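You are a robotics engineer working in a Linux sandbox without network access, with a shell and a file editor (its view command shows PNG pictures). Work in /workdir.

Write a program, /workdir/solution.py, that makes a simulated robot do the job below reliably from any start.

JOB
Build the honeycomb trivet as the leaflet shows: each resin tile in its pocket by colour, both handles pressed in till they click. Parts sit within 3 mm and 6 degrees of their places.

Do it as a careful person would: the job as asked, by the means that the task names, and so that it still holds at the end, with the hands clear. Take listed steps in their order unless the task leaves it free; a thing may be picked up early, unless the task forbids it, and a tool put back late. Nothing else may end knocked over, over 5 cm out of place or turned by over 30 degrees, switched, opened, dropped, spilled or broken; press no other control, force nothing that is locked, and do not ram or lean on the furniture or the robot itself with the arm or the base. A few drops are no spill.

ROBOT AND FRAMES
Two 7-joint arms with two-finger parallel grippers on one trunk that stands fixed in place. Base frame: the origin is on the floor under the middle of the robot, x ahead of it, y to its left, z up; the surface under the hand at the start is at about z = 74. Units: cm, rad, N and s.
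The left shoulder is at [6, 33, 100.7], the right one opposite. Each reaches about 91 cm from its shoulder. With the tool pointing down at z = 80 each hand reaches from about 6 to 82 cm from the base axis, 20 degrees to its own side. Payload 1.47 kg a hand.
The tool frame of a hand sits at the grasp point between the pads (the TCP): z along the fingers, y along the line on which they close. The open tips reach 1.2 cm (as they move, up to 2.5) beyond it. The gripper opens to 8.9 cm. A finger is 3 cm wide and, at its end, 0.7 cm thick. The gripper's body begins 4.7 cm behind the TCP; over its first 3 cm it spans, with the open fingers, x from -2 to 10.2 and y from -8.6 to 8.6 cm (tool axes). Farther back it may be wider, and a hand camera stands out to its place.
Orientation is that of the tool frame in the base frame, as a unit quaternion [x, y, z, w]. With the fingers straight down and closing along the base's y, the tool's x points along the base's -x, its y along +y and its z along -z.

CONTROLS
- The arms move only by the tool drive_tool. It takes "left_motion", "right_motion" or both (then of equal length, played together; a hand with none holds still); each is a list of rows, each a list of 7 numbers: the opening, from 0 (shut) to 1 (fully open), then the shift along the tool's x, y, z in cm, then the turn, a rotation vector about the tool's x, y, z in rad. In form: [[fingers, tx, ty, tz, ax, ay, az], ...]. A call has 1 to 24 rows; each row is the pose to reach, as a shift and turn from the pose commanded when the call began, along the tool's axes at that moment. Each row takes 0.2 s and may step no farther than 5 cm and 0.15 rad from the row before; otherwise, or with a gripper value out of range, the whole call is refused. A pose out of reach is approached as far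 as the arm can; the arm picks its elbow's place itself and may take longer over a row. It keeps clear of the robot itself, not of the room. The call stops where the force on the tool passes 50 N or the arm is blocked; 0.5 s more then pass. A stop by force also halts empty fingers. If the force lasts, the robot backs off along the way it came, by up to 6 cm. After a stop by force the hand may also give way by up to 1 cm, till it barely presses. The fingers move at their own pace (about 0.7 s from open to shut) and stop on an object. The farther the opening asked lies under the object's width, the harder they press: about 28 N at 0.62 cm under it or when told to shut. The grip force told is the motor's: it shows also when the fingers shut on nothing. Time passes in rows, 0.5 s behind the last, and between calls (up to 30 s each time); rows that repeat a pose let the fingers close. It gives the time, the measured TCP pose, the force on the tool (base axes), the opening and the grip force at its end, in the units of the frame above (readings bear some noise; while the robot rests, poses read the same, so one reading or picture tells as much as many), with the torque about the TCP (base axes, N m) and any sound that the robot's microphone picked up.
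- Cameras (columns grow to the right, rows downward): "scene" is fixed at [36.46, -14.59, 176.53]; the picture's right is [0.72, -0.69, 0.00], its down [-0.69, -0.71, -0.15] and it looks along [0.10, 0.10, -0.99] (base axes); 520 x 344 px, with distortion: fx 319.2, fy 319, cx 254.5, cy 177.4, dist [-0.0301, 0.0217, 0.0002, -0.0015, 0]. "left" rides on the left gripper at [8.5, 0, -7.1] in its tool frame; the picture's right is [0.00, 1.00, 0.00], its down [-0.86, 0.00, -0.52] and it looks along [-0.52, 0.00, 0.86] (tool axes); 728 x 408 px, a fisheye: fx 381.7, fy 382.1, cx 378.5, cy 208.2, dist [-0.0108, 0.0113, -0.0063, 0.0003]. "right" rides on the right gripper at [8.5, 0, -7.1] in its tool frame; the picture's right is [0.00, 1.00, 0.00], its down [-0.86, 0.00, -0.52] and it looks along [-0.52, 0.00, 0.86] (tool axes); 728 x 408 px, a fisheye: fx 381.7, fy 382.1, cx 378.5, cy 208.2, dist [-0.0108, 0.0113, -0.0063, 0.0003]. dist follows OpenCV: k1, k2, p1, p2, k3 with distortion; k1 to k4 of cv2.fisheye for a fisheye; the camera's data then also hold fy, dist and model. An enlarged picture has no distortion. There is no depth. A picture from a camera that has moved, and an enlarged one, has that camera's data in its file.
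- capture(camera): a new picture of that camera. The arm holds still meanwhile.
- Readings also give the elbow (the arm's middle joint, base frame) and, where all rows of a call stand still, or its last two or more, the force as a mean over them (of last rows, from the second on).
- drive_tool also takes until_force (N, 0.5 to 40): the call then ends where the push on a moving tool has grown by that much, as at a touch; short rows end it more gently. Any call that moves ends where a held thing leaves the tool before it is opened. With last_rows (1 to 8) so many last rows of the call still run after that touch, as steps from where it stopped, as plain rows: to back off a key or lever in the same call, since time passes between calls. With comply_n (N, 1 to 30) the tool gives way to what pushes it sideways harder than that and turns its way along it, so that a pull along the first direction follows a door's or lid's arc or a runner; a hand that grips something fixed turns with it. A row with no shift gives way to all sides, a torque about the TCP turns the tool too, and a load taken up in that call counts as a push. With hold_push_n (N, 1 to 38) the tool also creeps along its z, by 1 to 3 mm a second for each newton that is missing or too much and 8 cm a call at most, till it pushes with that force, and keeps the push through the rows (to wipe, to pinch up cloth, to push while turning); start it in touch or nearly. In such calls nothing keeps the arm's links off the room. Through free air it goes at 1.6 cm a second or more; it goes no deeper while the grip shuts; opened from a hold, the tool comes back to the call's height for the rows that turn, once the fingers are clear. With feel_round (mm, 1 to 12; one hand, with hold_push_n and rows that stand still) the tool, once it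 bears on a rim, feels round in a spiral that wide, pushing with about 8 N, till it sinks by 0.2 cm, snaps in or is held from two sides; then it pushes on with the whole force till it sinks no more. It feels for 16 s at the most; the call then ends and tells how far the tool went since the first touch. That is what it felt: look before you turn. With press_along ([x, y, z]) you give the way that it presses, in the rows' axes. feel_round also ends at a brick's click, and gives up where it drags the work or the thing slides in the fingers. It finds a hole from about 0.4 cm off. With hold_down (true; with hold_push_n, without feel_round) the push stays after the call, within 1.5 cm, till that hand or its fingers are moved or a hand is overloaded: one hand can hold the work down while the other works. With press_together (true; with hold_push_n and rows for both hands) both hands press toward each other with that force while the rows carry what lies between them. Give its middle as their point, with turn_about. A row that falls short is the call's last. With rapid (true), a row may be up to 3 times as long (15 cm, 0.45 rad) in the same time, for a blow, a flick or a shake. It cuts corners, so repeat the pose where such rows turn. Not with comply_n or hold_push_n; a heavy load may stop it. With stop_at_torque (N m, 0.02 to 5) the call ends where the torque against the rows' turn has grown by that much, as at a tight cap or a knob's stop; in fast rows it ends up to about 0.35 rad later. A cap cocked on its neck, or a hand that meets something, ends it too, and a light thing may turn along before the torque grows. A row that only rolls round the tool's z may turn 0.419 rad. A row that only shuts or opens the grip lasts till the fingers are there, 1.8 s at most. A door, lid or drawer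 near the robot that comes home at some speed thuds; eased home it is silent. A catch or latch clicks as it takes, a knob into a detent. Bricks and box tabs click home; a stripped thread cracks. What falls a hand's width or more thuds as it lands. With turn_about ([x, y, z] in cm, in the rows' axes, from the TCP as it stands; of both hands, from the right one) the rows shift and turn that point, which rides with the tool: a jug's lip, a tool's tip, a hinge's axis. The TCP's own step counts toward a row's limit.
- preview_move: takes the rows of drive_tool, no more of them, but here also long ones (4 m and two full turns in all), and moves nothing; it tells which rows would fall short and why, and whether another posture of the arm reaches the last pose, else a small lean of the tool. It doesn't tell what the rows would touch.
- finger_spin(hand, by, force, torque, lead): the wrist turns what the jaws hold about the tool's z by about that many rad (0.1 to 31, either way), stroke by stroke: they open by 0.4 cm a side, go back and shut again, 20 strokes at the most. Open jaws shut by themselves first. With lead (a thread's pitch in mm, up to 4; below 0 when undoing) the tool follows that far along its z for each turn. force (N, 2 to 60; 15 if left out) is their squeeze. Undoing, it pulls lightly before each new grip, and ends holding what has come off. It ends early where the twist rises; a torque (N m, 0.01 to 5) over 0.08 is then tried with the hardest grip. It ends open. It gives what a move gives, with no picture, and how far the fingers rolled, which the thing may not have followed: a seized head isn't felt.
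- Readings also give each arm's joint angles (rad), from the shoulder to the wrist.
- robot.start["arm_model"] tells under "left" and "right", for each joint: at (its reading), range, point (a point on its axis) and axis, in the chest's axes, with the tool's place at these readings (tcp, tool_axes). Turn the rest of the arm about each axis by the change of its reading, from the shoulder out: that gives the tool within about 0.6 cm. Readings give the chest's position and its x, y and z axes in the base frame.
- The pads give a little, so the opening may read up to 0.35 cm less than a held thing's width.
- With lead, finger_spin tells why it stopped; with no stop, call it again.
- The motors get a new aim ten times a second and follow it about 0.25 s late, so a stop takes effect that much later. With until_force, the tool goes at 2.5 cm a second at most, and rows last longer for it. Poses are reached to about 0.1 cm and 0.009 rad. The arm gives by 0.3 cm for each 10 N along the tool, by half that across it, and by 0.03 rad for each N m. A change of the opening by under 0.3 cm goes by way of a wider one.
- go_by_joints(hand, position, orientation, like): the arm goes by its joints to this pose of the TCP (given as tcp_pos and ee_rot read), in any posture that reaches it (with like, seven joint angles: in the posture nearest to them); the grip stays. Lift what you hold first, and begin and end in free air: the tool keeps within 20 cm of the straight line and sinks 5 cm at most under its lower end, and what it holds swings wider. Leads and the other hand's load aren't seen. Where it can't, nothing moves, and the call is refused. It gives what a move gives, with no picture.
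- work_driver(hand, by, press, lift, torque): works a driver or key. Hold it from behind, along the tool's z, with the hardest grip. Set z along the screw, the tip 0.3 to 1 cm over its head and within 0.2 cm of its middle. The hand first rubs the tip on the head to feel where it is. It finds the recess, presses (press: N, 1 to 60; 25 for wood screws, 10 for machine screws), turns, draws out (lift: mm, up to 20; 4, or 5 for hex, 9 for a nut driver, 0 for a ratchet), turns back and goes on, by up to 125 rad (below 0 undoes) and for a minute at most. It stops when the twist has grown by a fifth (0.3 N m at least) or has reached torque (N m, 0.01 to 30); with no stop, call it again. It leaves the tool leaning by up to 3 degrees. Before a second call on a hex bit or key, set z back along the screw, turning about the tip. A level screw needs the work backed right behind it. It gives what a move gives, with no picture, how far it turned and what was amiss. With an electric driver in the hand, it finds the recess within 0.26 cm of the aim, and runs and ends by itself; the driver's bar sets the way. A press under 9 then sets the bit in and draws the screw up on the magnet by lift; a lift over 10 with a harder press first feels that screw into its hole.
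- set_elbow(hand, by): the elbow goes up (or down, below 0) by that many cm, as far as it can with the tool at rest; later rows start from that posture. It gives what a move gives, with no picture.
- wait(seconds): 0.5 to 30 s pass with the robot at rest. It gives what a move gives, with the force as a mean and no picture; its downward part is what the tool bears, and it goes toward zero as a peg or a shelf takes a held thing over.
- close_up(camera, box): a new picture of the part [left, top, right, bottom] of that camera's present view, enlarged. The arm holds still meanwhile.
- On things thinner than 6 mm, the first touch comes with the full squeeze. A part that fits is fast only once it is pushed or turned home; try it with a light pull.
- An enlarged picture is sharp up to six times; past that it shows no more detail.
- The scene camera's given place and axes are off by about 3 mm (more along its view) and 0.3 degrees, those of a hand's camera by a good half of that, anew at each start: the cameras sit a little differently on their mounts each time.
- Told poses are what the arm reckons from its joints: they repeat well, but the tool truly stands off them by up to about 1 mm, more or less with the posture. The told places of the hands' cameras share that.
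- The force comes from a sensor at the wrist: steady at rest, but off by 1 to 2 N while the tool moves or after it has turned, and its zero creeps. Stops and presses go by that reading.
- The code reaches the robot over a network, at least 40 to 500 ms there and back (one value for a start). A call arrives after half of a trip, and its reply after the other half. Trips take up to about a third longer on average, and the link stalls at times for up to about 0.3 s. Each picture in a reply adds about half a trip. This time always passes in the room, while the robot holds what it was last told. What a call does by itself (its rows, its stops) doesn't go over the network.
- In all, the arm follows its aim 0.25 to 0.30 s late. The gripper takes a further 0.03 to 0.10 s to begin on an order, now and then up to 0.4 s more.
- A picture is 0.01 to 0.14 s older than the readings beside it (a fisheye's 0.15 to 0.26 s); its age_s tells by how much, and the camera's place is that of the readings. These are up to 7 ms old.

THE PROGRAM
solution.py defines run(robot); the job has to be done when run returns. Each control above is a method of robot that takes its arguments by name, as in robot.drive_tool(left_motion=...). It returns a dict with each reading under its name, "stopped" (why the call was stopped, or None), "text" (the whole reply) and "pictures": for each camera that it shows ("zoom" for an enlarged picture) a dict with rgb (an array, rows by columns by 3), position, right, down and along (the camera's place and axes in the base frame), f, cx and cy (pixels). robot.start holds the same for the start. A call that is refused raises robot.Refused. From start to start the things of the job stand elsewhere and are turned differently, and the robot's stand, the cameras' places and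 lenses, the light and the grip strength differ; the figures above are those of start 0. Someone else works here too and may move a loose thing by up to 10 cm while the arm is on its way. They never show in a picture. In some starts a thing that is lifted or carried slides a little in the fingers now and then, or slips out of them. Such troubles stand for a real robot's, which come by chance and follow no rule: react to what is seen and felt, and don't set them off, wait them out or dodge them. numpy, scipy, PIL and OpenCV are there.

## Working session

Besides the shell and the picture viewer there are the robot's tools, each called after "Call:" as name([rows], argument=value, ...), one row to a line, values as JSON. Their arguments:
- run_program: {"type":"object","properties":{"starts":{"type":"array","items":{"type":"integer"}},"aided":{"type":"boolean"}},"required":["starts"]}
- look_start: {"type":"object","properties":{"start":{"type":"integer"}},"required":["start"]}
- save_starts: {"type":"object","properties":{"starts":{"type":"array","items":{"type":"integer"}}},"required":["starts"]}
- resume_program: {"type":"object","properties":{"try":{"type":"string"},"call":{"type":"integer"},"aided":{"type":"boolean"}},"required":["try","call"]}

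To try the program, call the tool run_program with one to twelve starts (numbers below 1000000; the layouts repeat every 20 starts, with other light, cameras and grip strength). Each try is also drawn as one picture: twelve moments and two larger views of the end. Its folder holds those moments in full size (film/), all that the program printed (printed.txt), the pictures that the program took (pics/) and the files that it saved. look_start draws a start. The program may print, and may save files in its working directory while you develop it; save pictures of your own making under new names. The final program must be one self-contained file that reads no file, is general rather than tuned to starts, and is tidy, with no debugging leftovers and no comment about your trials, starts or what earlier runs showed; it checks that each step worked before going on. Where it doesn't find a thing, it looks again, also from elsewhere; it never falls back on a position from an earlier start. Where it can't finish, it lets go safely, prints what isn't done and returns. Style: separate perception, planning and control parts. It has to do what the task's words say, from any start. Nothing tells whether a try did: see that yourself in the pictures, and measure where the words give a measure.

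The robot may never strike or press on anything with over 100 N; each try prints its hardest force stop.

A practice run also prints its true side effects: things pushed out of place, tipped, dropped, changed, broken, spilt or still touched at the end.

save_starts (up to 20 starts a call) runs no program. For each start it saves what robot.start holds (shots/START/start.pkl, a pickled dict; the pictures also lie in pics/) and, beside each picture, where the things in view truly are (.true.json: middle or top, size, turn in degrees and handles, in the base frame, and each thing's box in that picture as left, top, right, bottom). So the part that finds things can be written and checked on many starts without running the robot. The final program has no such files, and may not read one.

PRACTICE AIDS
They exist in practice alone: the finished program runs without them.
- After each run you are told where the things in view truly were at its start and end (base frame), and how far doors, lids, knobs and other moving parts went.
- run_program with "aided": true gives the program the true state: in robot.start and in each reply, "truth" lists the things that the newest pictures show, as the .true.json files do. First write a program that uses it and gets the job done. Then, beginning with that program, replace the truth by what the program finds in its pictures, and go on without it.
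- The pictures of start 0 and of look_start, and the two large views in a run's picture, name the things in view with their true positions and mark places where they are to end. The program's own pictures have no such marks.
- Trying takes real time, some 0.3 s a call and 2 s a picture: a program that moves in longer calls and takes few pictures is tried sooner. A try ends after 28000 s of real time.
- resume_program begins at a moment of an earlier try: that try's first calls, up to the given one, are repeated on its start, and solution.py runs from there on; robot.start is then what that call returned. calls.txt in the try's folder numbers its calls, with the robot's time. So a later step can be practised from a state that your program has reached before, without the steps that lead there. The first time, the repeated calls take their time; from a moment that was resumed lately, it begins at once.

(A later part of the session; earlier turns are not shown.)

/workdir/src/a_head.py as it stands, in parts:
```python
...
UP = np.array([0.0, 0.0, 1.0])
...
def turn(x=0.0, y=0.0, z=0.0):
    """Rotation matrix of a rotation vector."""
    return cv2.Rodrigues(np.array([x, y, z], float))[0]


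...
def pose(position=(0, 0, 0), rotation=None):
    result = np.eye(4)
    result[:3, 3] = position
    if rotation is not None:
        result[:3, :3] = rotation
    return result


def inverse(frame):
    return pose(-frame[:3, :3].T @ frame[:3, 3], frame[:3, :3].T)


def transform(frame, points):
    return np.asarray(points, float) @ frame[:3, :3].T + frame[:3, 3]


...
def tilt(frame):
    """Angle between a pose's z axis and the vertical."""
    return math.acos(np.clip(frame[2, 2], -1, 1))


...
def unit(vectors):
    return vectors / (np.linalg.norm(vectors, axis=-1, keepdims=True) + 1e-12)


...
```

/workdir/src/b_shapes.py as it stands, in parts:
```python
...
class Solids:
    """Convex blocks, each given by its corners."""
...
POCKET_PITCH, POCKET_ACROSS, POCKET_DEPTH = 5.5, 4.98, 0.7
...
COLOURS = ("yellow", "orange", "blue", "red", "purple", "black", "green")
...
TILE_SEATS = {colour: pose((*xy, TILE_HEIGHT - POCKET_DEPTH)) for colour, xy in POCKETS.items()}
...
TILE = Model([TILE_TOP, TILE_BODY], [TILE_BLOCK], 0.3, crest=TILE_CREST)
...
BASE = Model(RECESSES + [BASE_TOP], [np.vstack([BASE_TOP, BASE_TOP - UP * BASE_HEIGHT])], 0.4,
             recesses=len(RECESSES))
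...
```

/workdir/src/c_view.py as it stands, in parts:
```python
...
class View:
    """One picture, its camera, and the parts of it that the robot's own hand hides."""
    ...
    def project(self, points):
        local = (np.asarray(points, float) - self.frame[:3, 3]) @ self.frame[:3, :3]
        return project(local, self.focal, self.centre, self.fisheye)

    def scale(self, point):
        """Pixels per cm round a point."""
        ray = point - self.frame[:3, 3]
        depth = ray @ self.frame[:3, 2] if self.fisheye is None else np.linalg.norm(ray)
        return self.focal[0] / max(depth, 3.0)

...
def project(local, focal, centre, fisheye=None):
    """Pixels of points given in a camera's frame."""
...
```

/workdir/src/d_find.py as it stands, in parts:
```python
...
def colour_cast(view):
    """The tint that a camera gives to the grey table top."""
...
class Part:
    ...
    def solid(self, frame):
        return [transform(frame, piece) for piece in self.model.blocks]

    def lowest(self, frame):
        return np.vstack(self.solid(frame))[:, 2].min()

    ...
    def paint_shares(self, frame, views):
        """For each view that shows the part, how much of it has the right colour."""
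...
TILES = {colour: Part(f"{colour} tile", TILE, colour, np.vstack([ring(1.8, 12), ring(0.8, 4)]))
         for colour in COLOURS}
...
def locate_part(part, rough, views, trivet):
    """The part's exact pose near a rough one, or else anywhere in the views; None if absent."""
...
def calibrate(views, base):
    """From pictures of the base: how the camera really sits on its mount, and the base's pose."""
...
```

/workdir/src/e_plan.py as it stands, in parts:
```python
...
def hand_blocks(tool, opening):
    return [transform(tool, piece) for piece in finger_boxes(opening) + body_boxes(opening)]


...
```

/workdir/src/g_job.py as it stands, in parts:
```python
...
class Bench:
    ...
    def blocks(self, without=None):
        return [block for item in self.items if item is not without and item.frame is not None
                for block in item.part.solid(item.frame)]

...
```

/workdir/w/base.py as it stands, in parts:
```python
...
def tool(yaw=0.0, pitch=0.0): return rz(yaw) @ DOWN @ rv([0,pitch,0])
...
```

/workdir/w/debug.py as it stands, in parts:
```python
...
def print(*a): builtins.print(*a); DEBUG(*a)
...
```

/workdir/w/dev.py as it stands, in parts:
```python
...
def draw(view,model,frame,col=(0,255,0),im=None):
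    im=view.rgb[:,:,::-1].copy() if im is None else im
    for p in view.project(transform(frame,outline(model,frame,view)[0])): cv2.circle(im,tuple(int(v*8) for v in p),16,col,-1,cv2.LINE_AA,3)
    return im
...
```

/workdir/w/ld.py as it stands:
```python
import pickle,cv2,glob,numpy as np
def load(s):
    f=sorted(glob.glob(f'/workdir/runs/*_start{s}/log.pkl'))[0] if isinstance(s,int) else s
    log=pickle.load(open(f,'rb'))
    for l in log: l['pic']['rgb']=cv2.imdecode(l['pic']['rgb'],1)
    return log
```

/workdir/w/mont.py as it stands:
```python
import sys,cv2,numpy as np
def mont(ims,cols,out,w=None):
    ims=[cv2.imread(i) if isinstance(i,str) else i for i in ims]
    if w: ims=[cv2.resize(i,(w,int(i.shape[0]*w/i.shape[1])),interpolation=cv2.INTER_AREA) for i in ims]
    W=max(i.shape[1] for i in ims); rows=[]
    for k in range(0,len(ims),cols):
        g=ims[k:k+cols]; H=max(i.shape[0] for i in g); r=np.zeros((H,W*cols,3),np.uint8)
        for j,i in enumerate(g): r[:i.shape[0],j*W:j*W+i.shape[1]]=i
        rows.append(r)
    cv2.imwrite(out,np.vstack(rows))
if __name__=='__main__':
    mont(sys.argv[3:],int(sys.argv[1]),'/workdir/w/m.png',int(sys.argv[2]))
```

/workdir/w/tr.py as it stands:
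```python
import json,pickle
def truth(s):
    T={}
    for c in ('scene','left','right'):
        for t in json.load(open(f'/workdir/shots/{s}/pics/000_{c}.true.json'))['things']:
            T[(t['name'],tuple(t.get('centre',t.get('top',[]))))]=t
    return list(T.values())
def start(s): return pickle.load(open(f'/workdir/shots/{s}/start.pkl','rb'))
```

View /workdir/w/m.png

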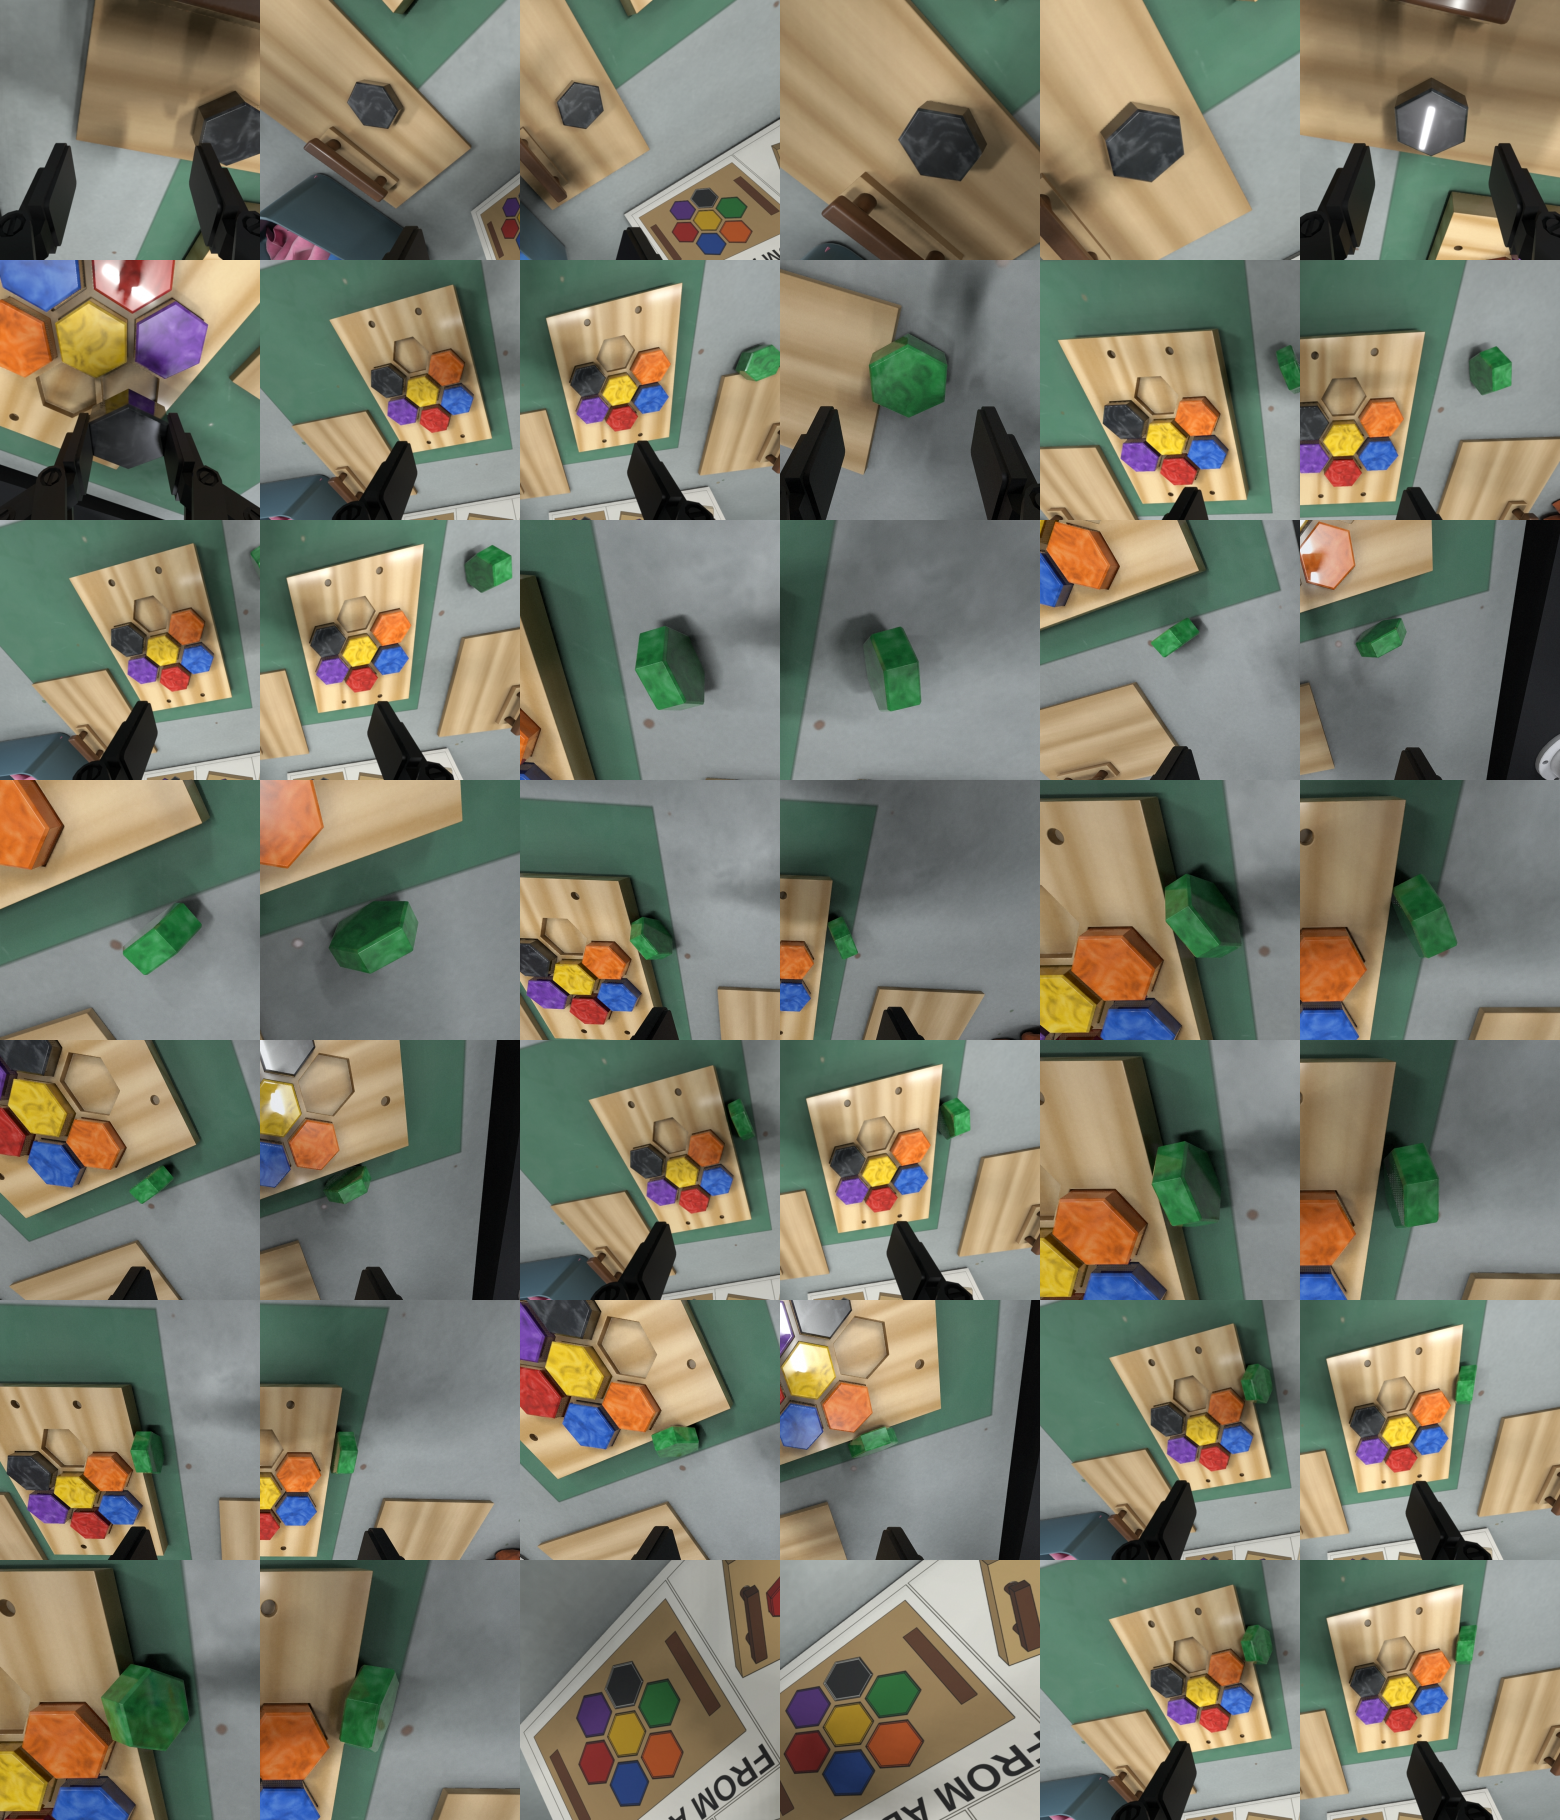

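```bash
cd /workdir; cp solution.py w/sol_022.py; cp -r src w/src_022; cat w/dev.py | head -60; cat w/t34.py; cat w/probe31.py; cat runs/022_start3377/pics/608_zoom.json; nproc; ls runs | tr '\n' ' '; ls runs/*/k*_exam.pkl | wc -l
```

```text
import glob,sys,time
exec(''.join(open(f).read() for f in sorted(glob.glob('/workdir/src/[a-z]_*.py'))))
def DEBUG(*a):
    if VERBOSE: print(*a)
VERBOSE=False
from ld import load
from tr import truth,start
from mont import mont
np.set_printoptions(precision=3,suppress=True,linewidth=170)
def view_of(l): return View(l['pic'],[transform(l['tool'],b) for b in finger_boxes(l['opening'])+body_boxes(l['opening'])[:4]])
def start_views(s):
    d=start(s); return [view_of(dict(pic=d['pictures'][k],opening=8.87,tool=pose(d[k+'_tcp_pos'],Rotation.from_quat(d[k+'_ee_rot']).as_matrix()))) for k in ('left','right')]
def draw(view,model,frame,col=(0,255,0),im=None):
    im=view.rgb[:,:,::-1].copy() if im is None else im
    for p in view.project(transform(frame,outline(model,frame,view)[0])): cv2.circle(im,tuple(int(v*8) for v in p),16,col,-1,cv2.LINE_AA,3)
    return im
OLD=[22,26,27,31,33,37];NEW=[43,45,52,53,54]
import pickle
def kept(run,tag=''):
    out=[]
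    for f in sorted(glob.glob(f'/workdir/runs/{run}/k*_{tag}*.pkl')):
        k=pickle.load(open(f,'rb')); k['file']=f.split('/')[-1]
        for key in k:
            if key.startswith('views'):
                V=[]
                for d in k[key]:
                    v=View.__new__(View); v.__dict__.update(d); v.rgb=cv2.imdecode(v.rgb,1); v.hidden=cv2.imdecode(v.hidden,0)>0; v.cast=d.get('cast',(0,0)); V.append(v)
                k[key]=V
        out.append(k)
    return out

def balanced(V):
    n=len(V)//2
    for h in (V[:n],V[n:]):
        c=colour_cast(h[0])
        for v in h: v.cast=c; v.__dict__.pop('features',None)
    return V
from dev import *
import os
for r in sorted(glob.glob('/workdir/runs/01[3-8]*')):
    r=os.path.basename(r)
    fs=glob.glob(f'/workdir/runs/{r}/k*_survey.pkl')
    if not any(int(os.path.basename(f)[1:4])>16 for f in fs): continue
    c=sorted(glob.glob(f'/workdir/runs/{r}/k*_check.pkl'))
    if not c: continue
    base=pickle.load(open(c[0],'rb'))['base']
    for k in [k for k in kept(r,'survey') if int(k['file'][1:4])>16][:2]:
        f=spot_base(k['views']); print(r,k['file'],difference(base,f)[[0,1,5]],flush=True)

_put_in = Job.put_in
_state = dict(n=0, tiles=0)
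def _faulty(self, arm, item, seat):
    rng = _state.setdefault('rng', np.random.default_rng(int(abs(self.bench.base[0, 3]) * 1e4) % 100000))
    if not item.part.is_tile and not _state.get(id(item)):
        _state[id(item)] = 1
        goal = self.bench.base @ seat
        kind = rng.choice(['rack', 'mid', 'tiles', 'seat'])
        here = item.frame[:3, 3]
        to = dict(rack=here + [rng.uniform(-1.5, 1.5), rng.uniform(-1.5, 1.5), 0], mid=(here + goal[:3, 3]) / 2, tiles=0.5 * self.bench.base[:3, 3] + 0.5 * goal[:3, 3], seat=0.1 * here + 0.9 * goal[:3, 3])[kind]
        tool = shifted(arm.aim, [*(to - here)[:2], 0 if kind == 'rack' else max(84.5 - here[2], 0)])
        print("INJECT", kind, to)
        self.bench.travel(arm, tool, item)
        keep = arm.asked
        arm.fingers(arm.opening + 0.8); arm.fingers(keep)
        raise Setback("injected drop")
    return _put_in(self, arm, item, seat)
Job.put_in = _faulty
{"position": [32.25, 2.91, 103.61], "right": [0.2033, 0.9791, -0.0034], "down": [0.8376, -0.1722, 0.5185], "along": [0.5071, -0.1084, -0.8551], "f": 517.0, "cx": 613.3, "cy": 421.1, "age_s": 0.21}2
002_start3 003_start1 004_start22 004_start26 004_start27 004_start31 004_start33 004_start37 005_start43 005_start45 005_start52 005_start53 005_start54 006_start0 006_start4 007_start0 008_start4 009_start19 009_start4 010_start4 011_start4 012_start12 012_start19 012_start7 013_start102 013_start105 013_start106 013_start107 013_start111 013_start113 013_start116 013_start118 014_start200 014_start201 014_start203 014_start204 014_start208 014_start209 014_start210 014_start212 014_start214 014_start215 014_start217 014_start219 015_start215 016_start204 016_start215 016_start305 016_start308 016_start311 016_start313 016_start314 016_start316 017_start400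 017_start401 017_start403 017_start406 017_start409 017_start410 017_start417 017_start418 018_start502 018_start506 018_start507 018_start510 018_start511 018_start512 018_start513 018_start518 019_start421 019_start422 019_start426 019_start428 019_start430 019_start434 019_start436 019_start437 020_start1000 020_start1121 020_start1242 020_start1363 020_start1484 020_start1505 020_start1626 021_start2007 021_start2128 021_start2249 021_start2370 021_start2491 021_start2512 021_start2633 022_start3014 022_start3135 022_start3256 022_start3377 022_start3498 022_start3519 731
```

```bash
cd /workdir; sed -n '335,362p' runs/022_start3377/calls.txt; tail -3 runs/022_start3377/calls.txt; grep -l "exam" w/*.py; cat w/t33.py w/t32.py | head -80
```

```text
335 616.1 s wait
336 616.3 s close_up
337 618.5 s drive_tool
338 619.8 s wait
339 620.0 s close_up
340 627.1 s drive_tool
341 629.7 s drive_tool
342 631.0 s wait
343 631.1 s capture
344 633.2 s drive_tool
345 634.4 s wait
346 634.6 s capture
347 636.6 s drive_tool
348 637.9 s wait
349 638.1 s capture
350 640.1 s drive_tool
351 641.4 s wait
352 641.6 s capture
353 643.6 s drive_tool
354 644.9 s wait
355 645.0 s capture
356 647.3 s drive_tool
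357 648.6 s wait
358 648.7 s capture
359 651.5 s drive_tool
360 654.1 s drive_tool
361 655.4 s wait
362 655.6 s capture
795 1403.6 s wait
796 1403.8 s close_up
797 1406.9 s drive_tool
w/sol_014.py
w/sol_022.py
w/t10.py
w/t11.py
w/t16.py
w/t17.py
w/t18.py
w/t24.py
w/t25.py
w/t26.py
w/t27.py
w/t28.py
w/t29.py
w/t32.py
w/t33.py
w/t9.py
import dev
from dev import *
log=[]
dev.DEBUG=lambda *a: log.append(a)
for r in sys.argv[1:]:
    C=[(int(f.split('/')[-1][1:4]),f) for f in sorted(glob.glob(f'/workdir/runs/{r}/k*_check.pkl'))]
    for k in kept(r,'exam'):
        o=k['frame']; n=int(k['file'][1:4])
        if n<13: continue
        c=pickle.load(open(([f for m,f in C if m<n] or [C[0][1]])[-1],'rb')); base=c['base']
        seats=[(nm,s) for nm,s in c['seats'] if nm!=k['part'] or nm=='handle'] if C[0][0]<n else []
        part=WALNUT if k['part']=='handle' else TILES[k['part'].split()[0]]
        tv=Solids([transform(base,BASE.blocks[0])-UP*POCKET_DEPTH]+[b for nm,s in seats for b in (WALNUT if nm=='handle' else TILES['red']).solid(base@s)])
        t=time.time(); f=locate_part(part,k['rough'],[v.covered([b for nm,s in seats if nm==k['part'] for b in part.solid(base@s)],0.4) for v in k['views']],tv); a=log[-1]
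        print(r,k['file'][:4],a[0].split()[0],a[1],a[2].round(2),'tilt %.2f n %d sup %.2f len %d'%a[3:], 'old',None if o is None else '%.2f/%.2f'%(np.linalg.norm(o[:3,3]-a[2]),tilt(o)),'%.0fs'%(time.time()-t),flush=True)
from dev import *
import os
for r in sys.argv[1:]:
    r=os.path.basename(r)
    if not glob.glob(f'/workdir/runs/{r}/k*_check.pkl'): continue
    V=balanced(kept(r,'survey')[0]['views']); bp=basket_points(V); cl=Clutter(np.vstack([bp,tall_things(V)]))
    p=bp[(bp[:,0]-bp[:,1]).argmin(),:2]; p=p-wrap(p-(58.5,-35.5),5)
    true=Room(cl,[box((p[0],p[0]+21),(p[1]-20,p[1]),(74,84))])
    base=pickle.load(open(sorted(glob.glob(f'/workdir/runs/{r}/k*_check.pkl'))[0],'rb'))['base']
    E=[pickle.load(open(f,'rb')) for f in sorted(glob.glob(f'/workdir/runs/{r}/k0[01]*_exam.pkl'))[:11]]
    for k in E:
        if k['frame'] is None or k['frame'][1,3]>p[1]+13 or k['frame'][0,3]<p[0]-8: continue
        part=WALNUT if k['part']=='handle' else TILES[k['part'].split()[0]]
        done=[c for c in COLOURS if not part.is_tile or COLOURS.index(c)<COLOURS.index(part.paint)]
        room=Room(cl,[transform(base,BASE.blocks[0])]+[transform(base@TILE_SEATS[c],TILE_BLOCK) for c in done])
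        seat=TILE_SEATS[part.paint] if part.is_tile else min(HANDLE_SEATS,key=lambda s:distance(base@s,k['frame']))
        m=plan_move(REACHES,room,part,k['frame'],[base@seat])
        if not m: print(r,k['part'],None); continue
        T=m.source@m.grip.tool; pts=transform(T,np.vstack(hand_points(round(m.grip.width+m.grip.slack,1))))
        print(r,k['part'],(k['frame'][:2,3]-p).round(1),'lean %.2f slack %.1f cost %.2f truegap %.2f cl %.2f'%(math.pi-tilt(T),m.grip.slack,m.cost,true.gap(pts),cl.gap(pts)),m.grip.tool[:3,3].round(1),flush=True)
```

```bash
cd /workdir/w; cat > t35.py <<'EOF'
import dev, json
from dev import *
P='/workdir/runs/022_start3377/pics/'
def pic(n,k='zoom'):
    d=json.load(open(f'{P}{n:03d}_{k}.json')); d['rgb']=cv2.imread(f'{P}{n:03d}_{k}.png')[:,:,::-1]; return d
cast=colour_cast(View(pic(9,'left')))
mount=pose((8.5,0,-7.1),Rotation.from_matrix(np.array([[0,1,0],[-0.856,0,-0.517],[-0.517,0,0.856]]).T).as_matrix())
def view(n,corr=np.eye(4)):
    p=pic(n); tool=View(p).told@inverse(mount)
    v=View(p,hand_blocks(tool,8.87)[:10],corr,cast); v.tool=tool; return v
base=pose((42.2,-8.5,76.6),turn(z=0.017))
corr,base=calibrate([view(n) for n in (67,71,75)],base)
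seated=[b for c in COLOURS[:6] for b in TILES[c].solid(base@TILE_SEATS[c])]
tv=Solids([transform(base,BASE.blocks[0])-UP*POCKET_DEPTH]+seated)
PAIRS=[(380,383),(434,437),(448,452),(455,458),(467,470),(474,477),(486,489),(539,542),(551,554),(564,567),(615,618),(676,679)]
def pair(a,b):
    V=[view(a,corr),view(b,corr)]
    A=np.zeros((3,3));B=np.zeros(3)
    for v,aside in zip(V,(-0.35,0.35)):
        r=v.tool[:3,:3]@unit(np.array([-math.sin(.38),math.tan(aside),math.cos(.38)])); M=np.eye(3)-np.outer(r,r); A+=M;B+=M@v.told[:3,3]
    return V,pose(np.linalg.solve(A,B))
if __name__=='__main__':
    print(base[:3,3])
    best=[]; _c=dev.choose_fit
    def c(*a):
        r=_c(*a); best.append(r); return r
    dev.choose_fit=c
    ims=[]
    for a,b in PAIRS:
        V,rough=pair(a,b); t=time.time()
        f=locate_part(TILES['green'],rough,V,tv); r=best[-1]
        print(a,rough[:3,3],f is not None,transform(r.frame,(0,0,-1)),'tilt %.2f sup %.2f len %d low %.2f'%(tilt(r.frame),r.support,r.length,TILES['green'].lowest(r.frame)),np.round(TILES['green'].paint_shares(r.frame,V),2),'%.0fs'%(time.time()-t),flush=True)
        for v in V:
            im=draw(v,TILE,r.frame,(0,0,255)); p=v.project(transform(r.frame,(0,0,-1))); h=int(5*v.scale(r.frame[:3,3]))
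            ims.append(cv2.resize(cv2.getRectSubPix(im,(2*h,2*h),tuple(map(float,np.clip(p,0,v.size-1)))),(260,260),interpolation=cv2.INTER_AREA))
    mont(ims,6,'m.png')
EOF
python t35.py
```

```text
[42.145 -8.465 76.599]
380 [38.262 -2.207 77.885] False [39.763 -3.638 76.375] tilt 0.00 sup 0.79 len 66 low 75.36 [0. 0.] 5s
434 [34.016  8.472 76.032] True [34.186  8.676 76.487] tilt 1.57 sup 0.76 len 55 low 74.09 [0.09 1.  ] 5s
448 [33.877  9.764 76.35 ] True [35.139  5.422 76.369] tilt 1.58 sup 0.70 len 53 low 73.93 [0.98 0.81] 5s
455 [35.432  4.634 76.244] True [35.185  5.348 76.468] tilt 1.59 sup 0.78 len 57 low 74.01 [1. 1.] 5s
467 [34.848  6.272 76.5  ] True [36.311  2.359 76.451] tilt 1.58 sup 0.74 len 56 low 74.03 [0.72 0.53] 4s
474 [36.838  1.47  76.389] True [36.315  2.33  76.495] tilt 1.57 sup 0.77 len 54 low 74.09 [0.62 1.  ] 5s
486 [35.831  3.233 76.528] True [36.666  2.221 76.45 ] tilt 1.59 sup 0.74 len 55 low 74.04 [1.   0.89] 5s
539 [36.583  2.186 76.192] True [36.718  2.262 76.412] tilt 1.58 sup 0.70 len 55 low 74.00 [0.38 1.  ] 5s
551 [36.34   3.19  76.675] True [37.012  1.45  76.449] tilt 1.57 sup 0.64 len 55 low 74.03 [0.81 1.  ] 5s
564 [36.922  2.605 76.383] False [37.251  1.979 76.643] tilt 1.59 sup 0.48 len 54 low 74.21 [0.91 0.83] 5s
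615 [37.164  1.439 76.157] False [37.33   1.325 76.381] tilt 0.89 sup 0.57 len 60 low 73.81 [0.96 0.52] 5s
676 [37.224  1.61  75.91 ] False [37.167  1.376 76.673] tilt 1.53 sup 0.47 len 56 low 74.19 [0.77 0.59] 6s
```

View /workdir/w/m.png

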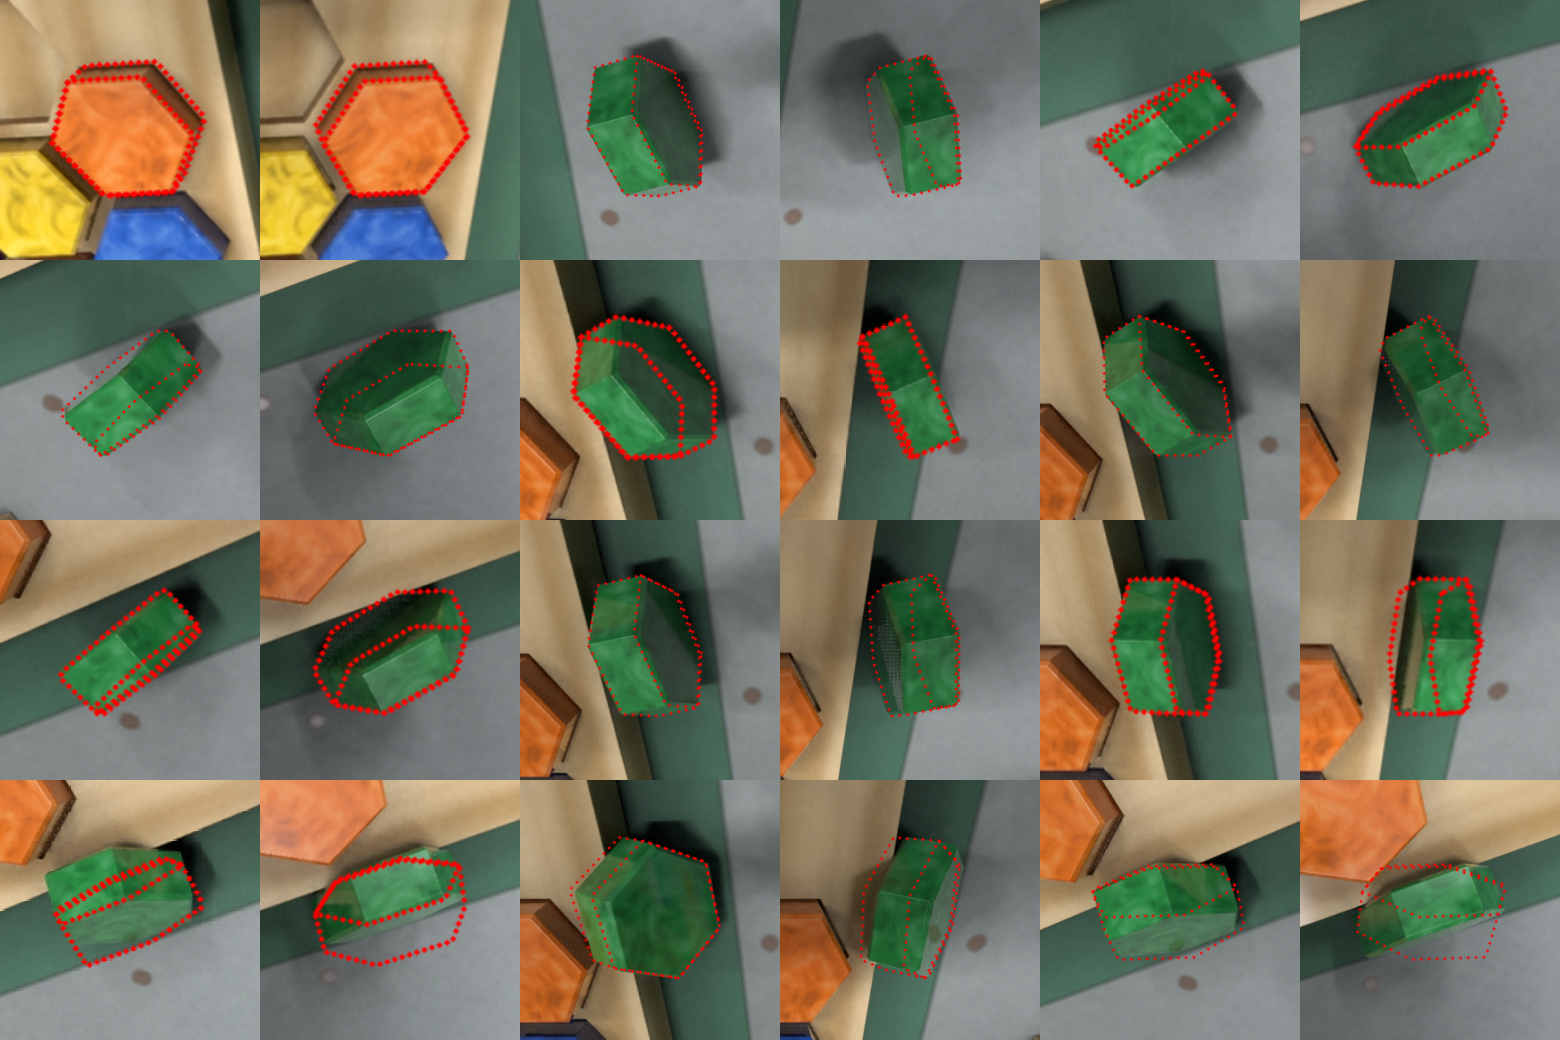

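```bash
cd /workdir/w; cat > t36.py <<'EOF'
from t35 import *
ims=[]
for n,c in ((426,(34.19,8.68,76.45)),(429,(34.19,8.68,76.45)),(434,(34.19,8.68,76.45)),(437,(34.19,8.68,76.45)),(455,(35.18,5.35,76.45)),(458,(35.18,5.35,76.45)),(477,(36.3,2.33,76.5)),(542,(36.7,2.26,76.4)),(615,(37.3,1.4,76.5)),(618,(37.3,1.4,76.5)),(676,(37.3,1.4,76.5)),(679,(37.3,1.4,76.5))):
    v=view(n,corr); c=np.array(c); p=v.project(c); h=int(3.6*v.scale(c))
    im=cv2.resize(cv2.getRectSubPix(v.rgb[:,:,::-1].copy(),(2*h,2*h),tuple(map(float,np.clip(p,0,v.size-1)))),(390,390),interpolation=cv2.INTER_CUBIC)
    ims.append((255*(im/255.)**0.7).astype(np.uint8))
mont(ims,4,'m.png')
EOF
python t36.py
```

```text
(no output)
```

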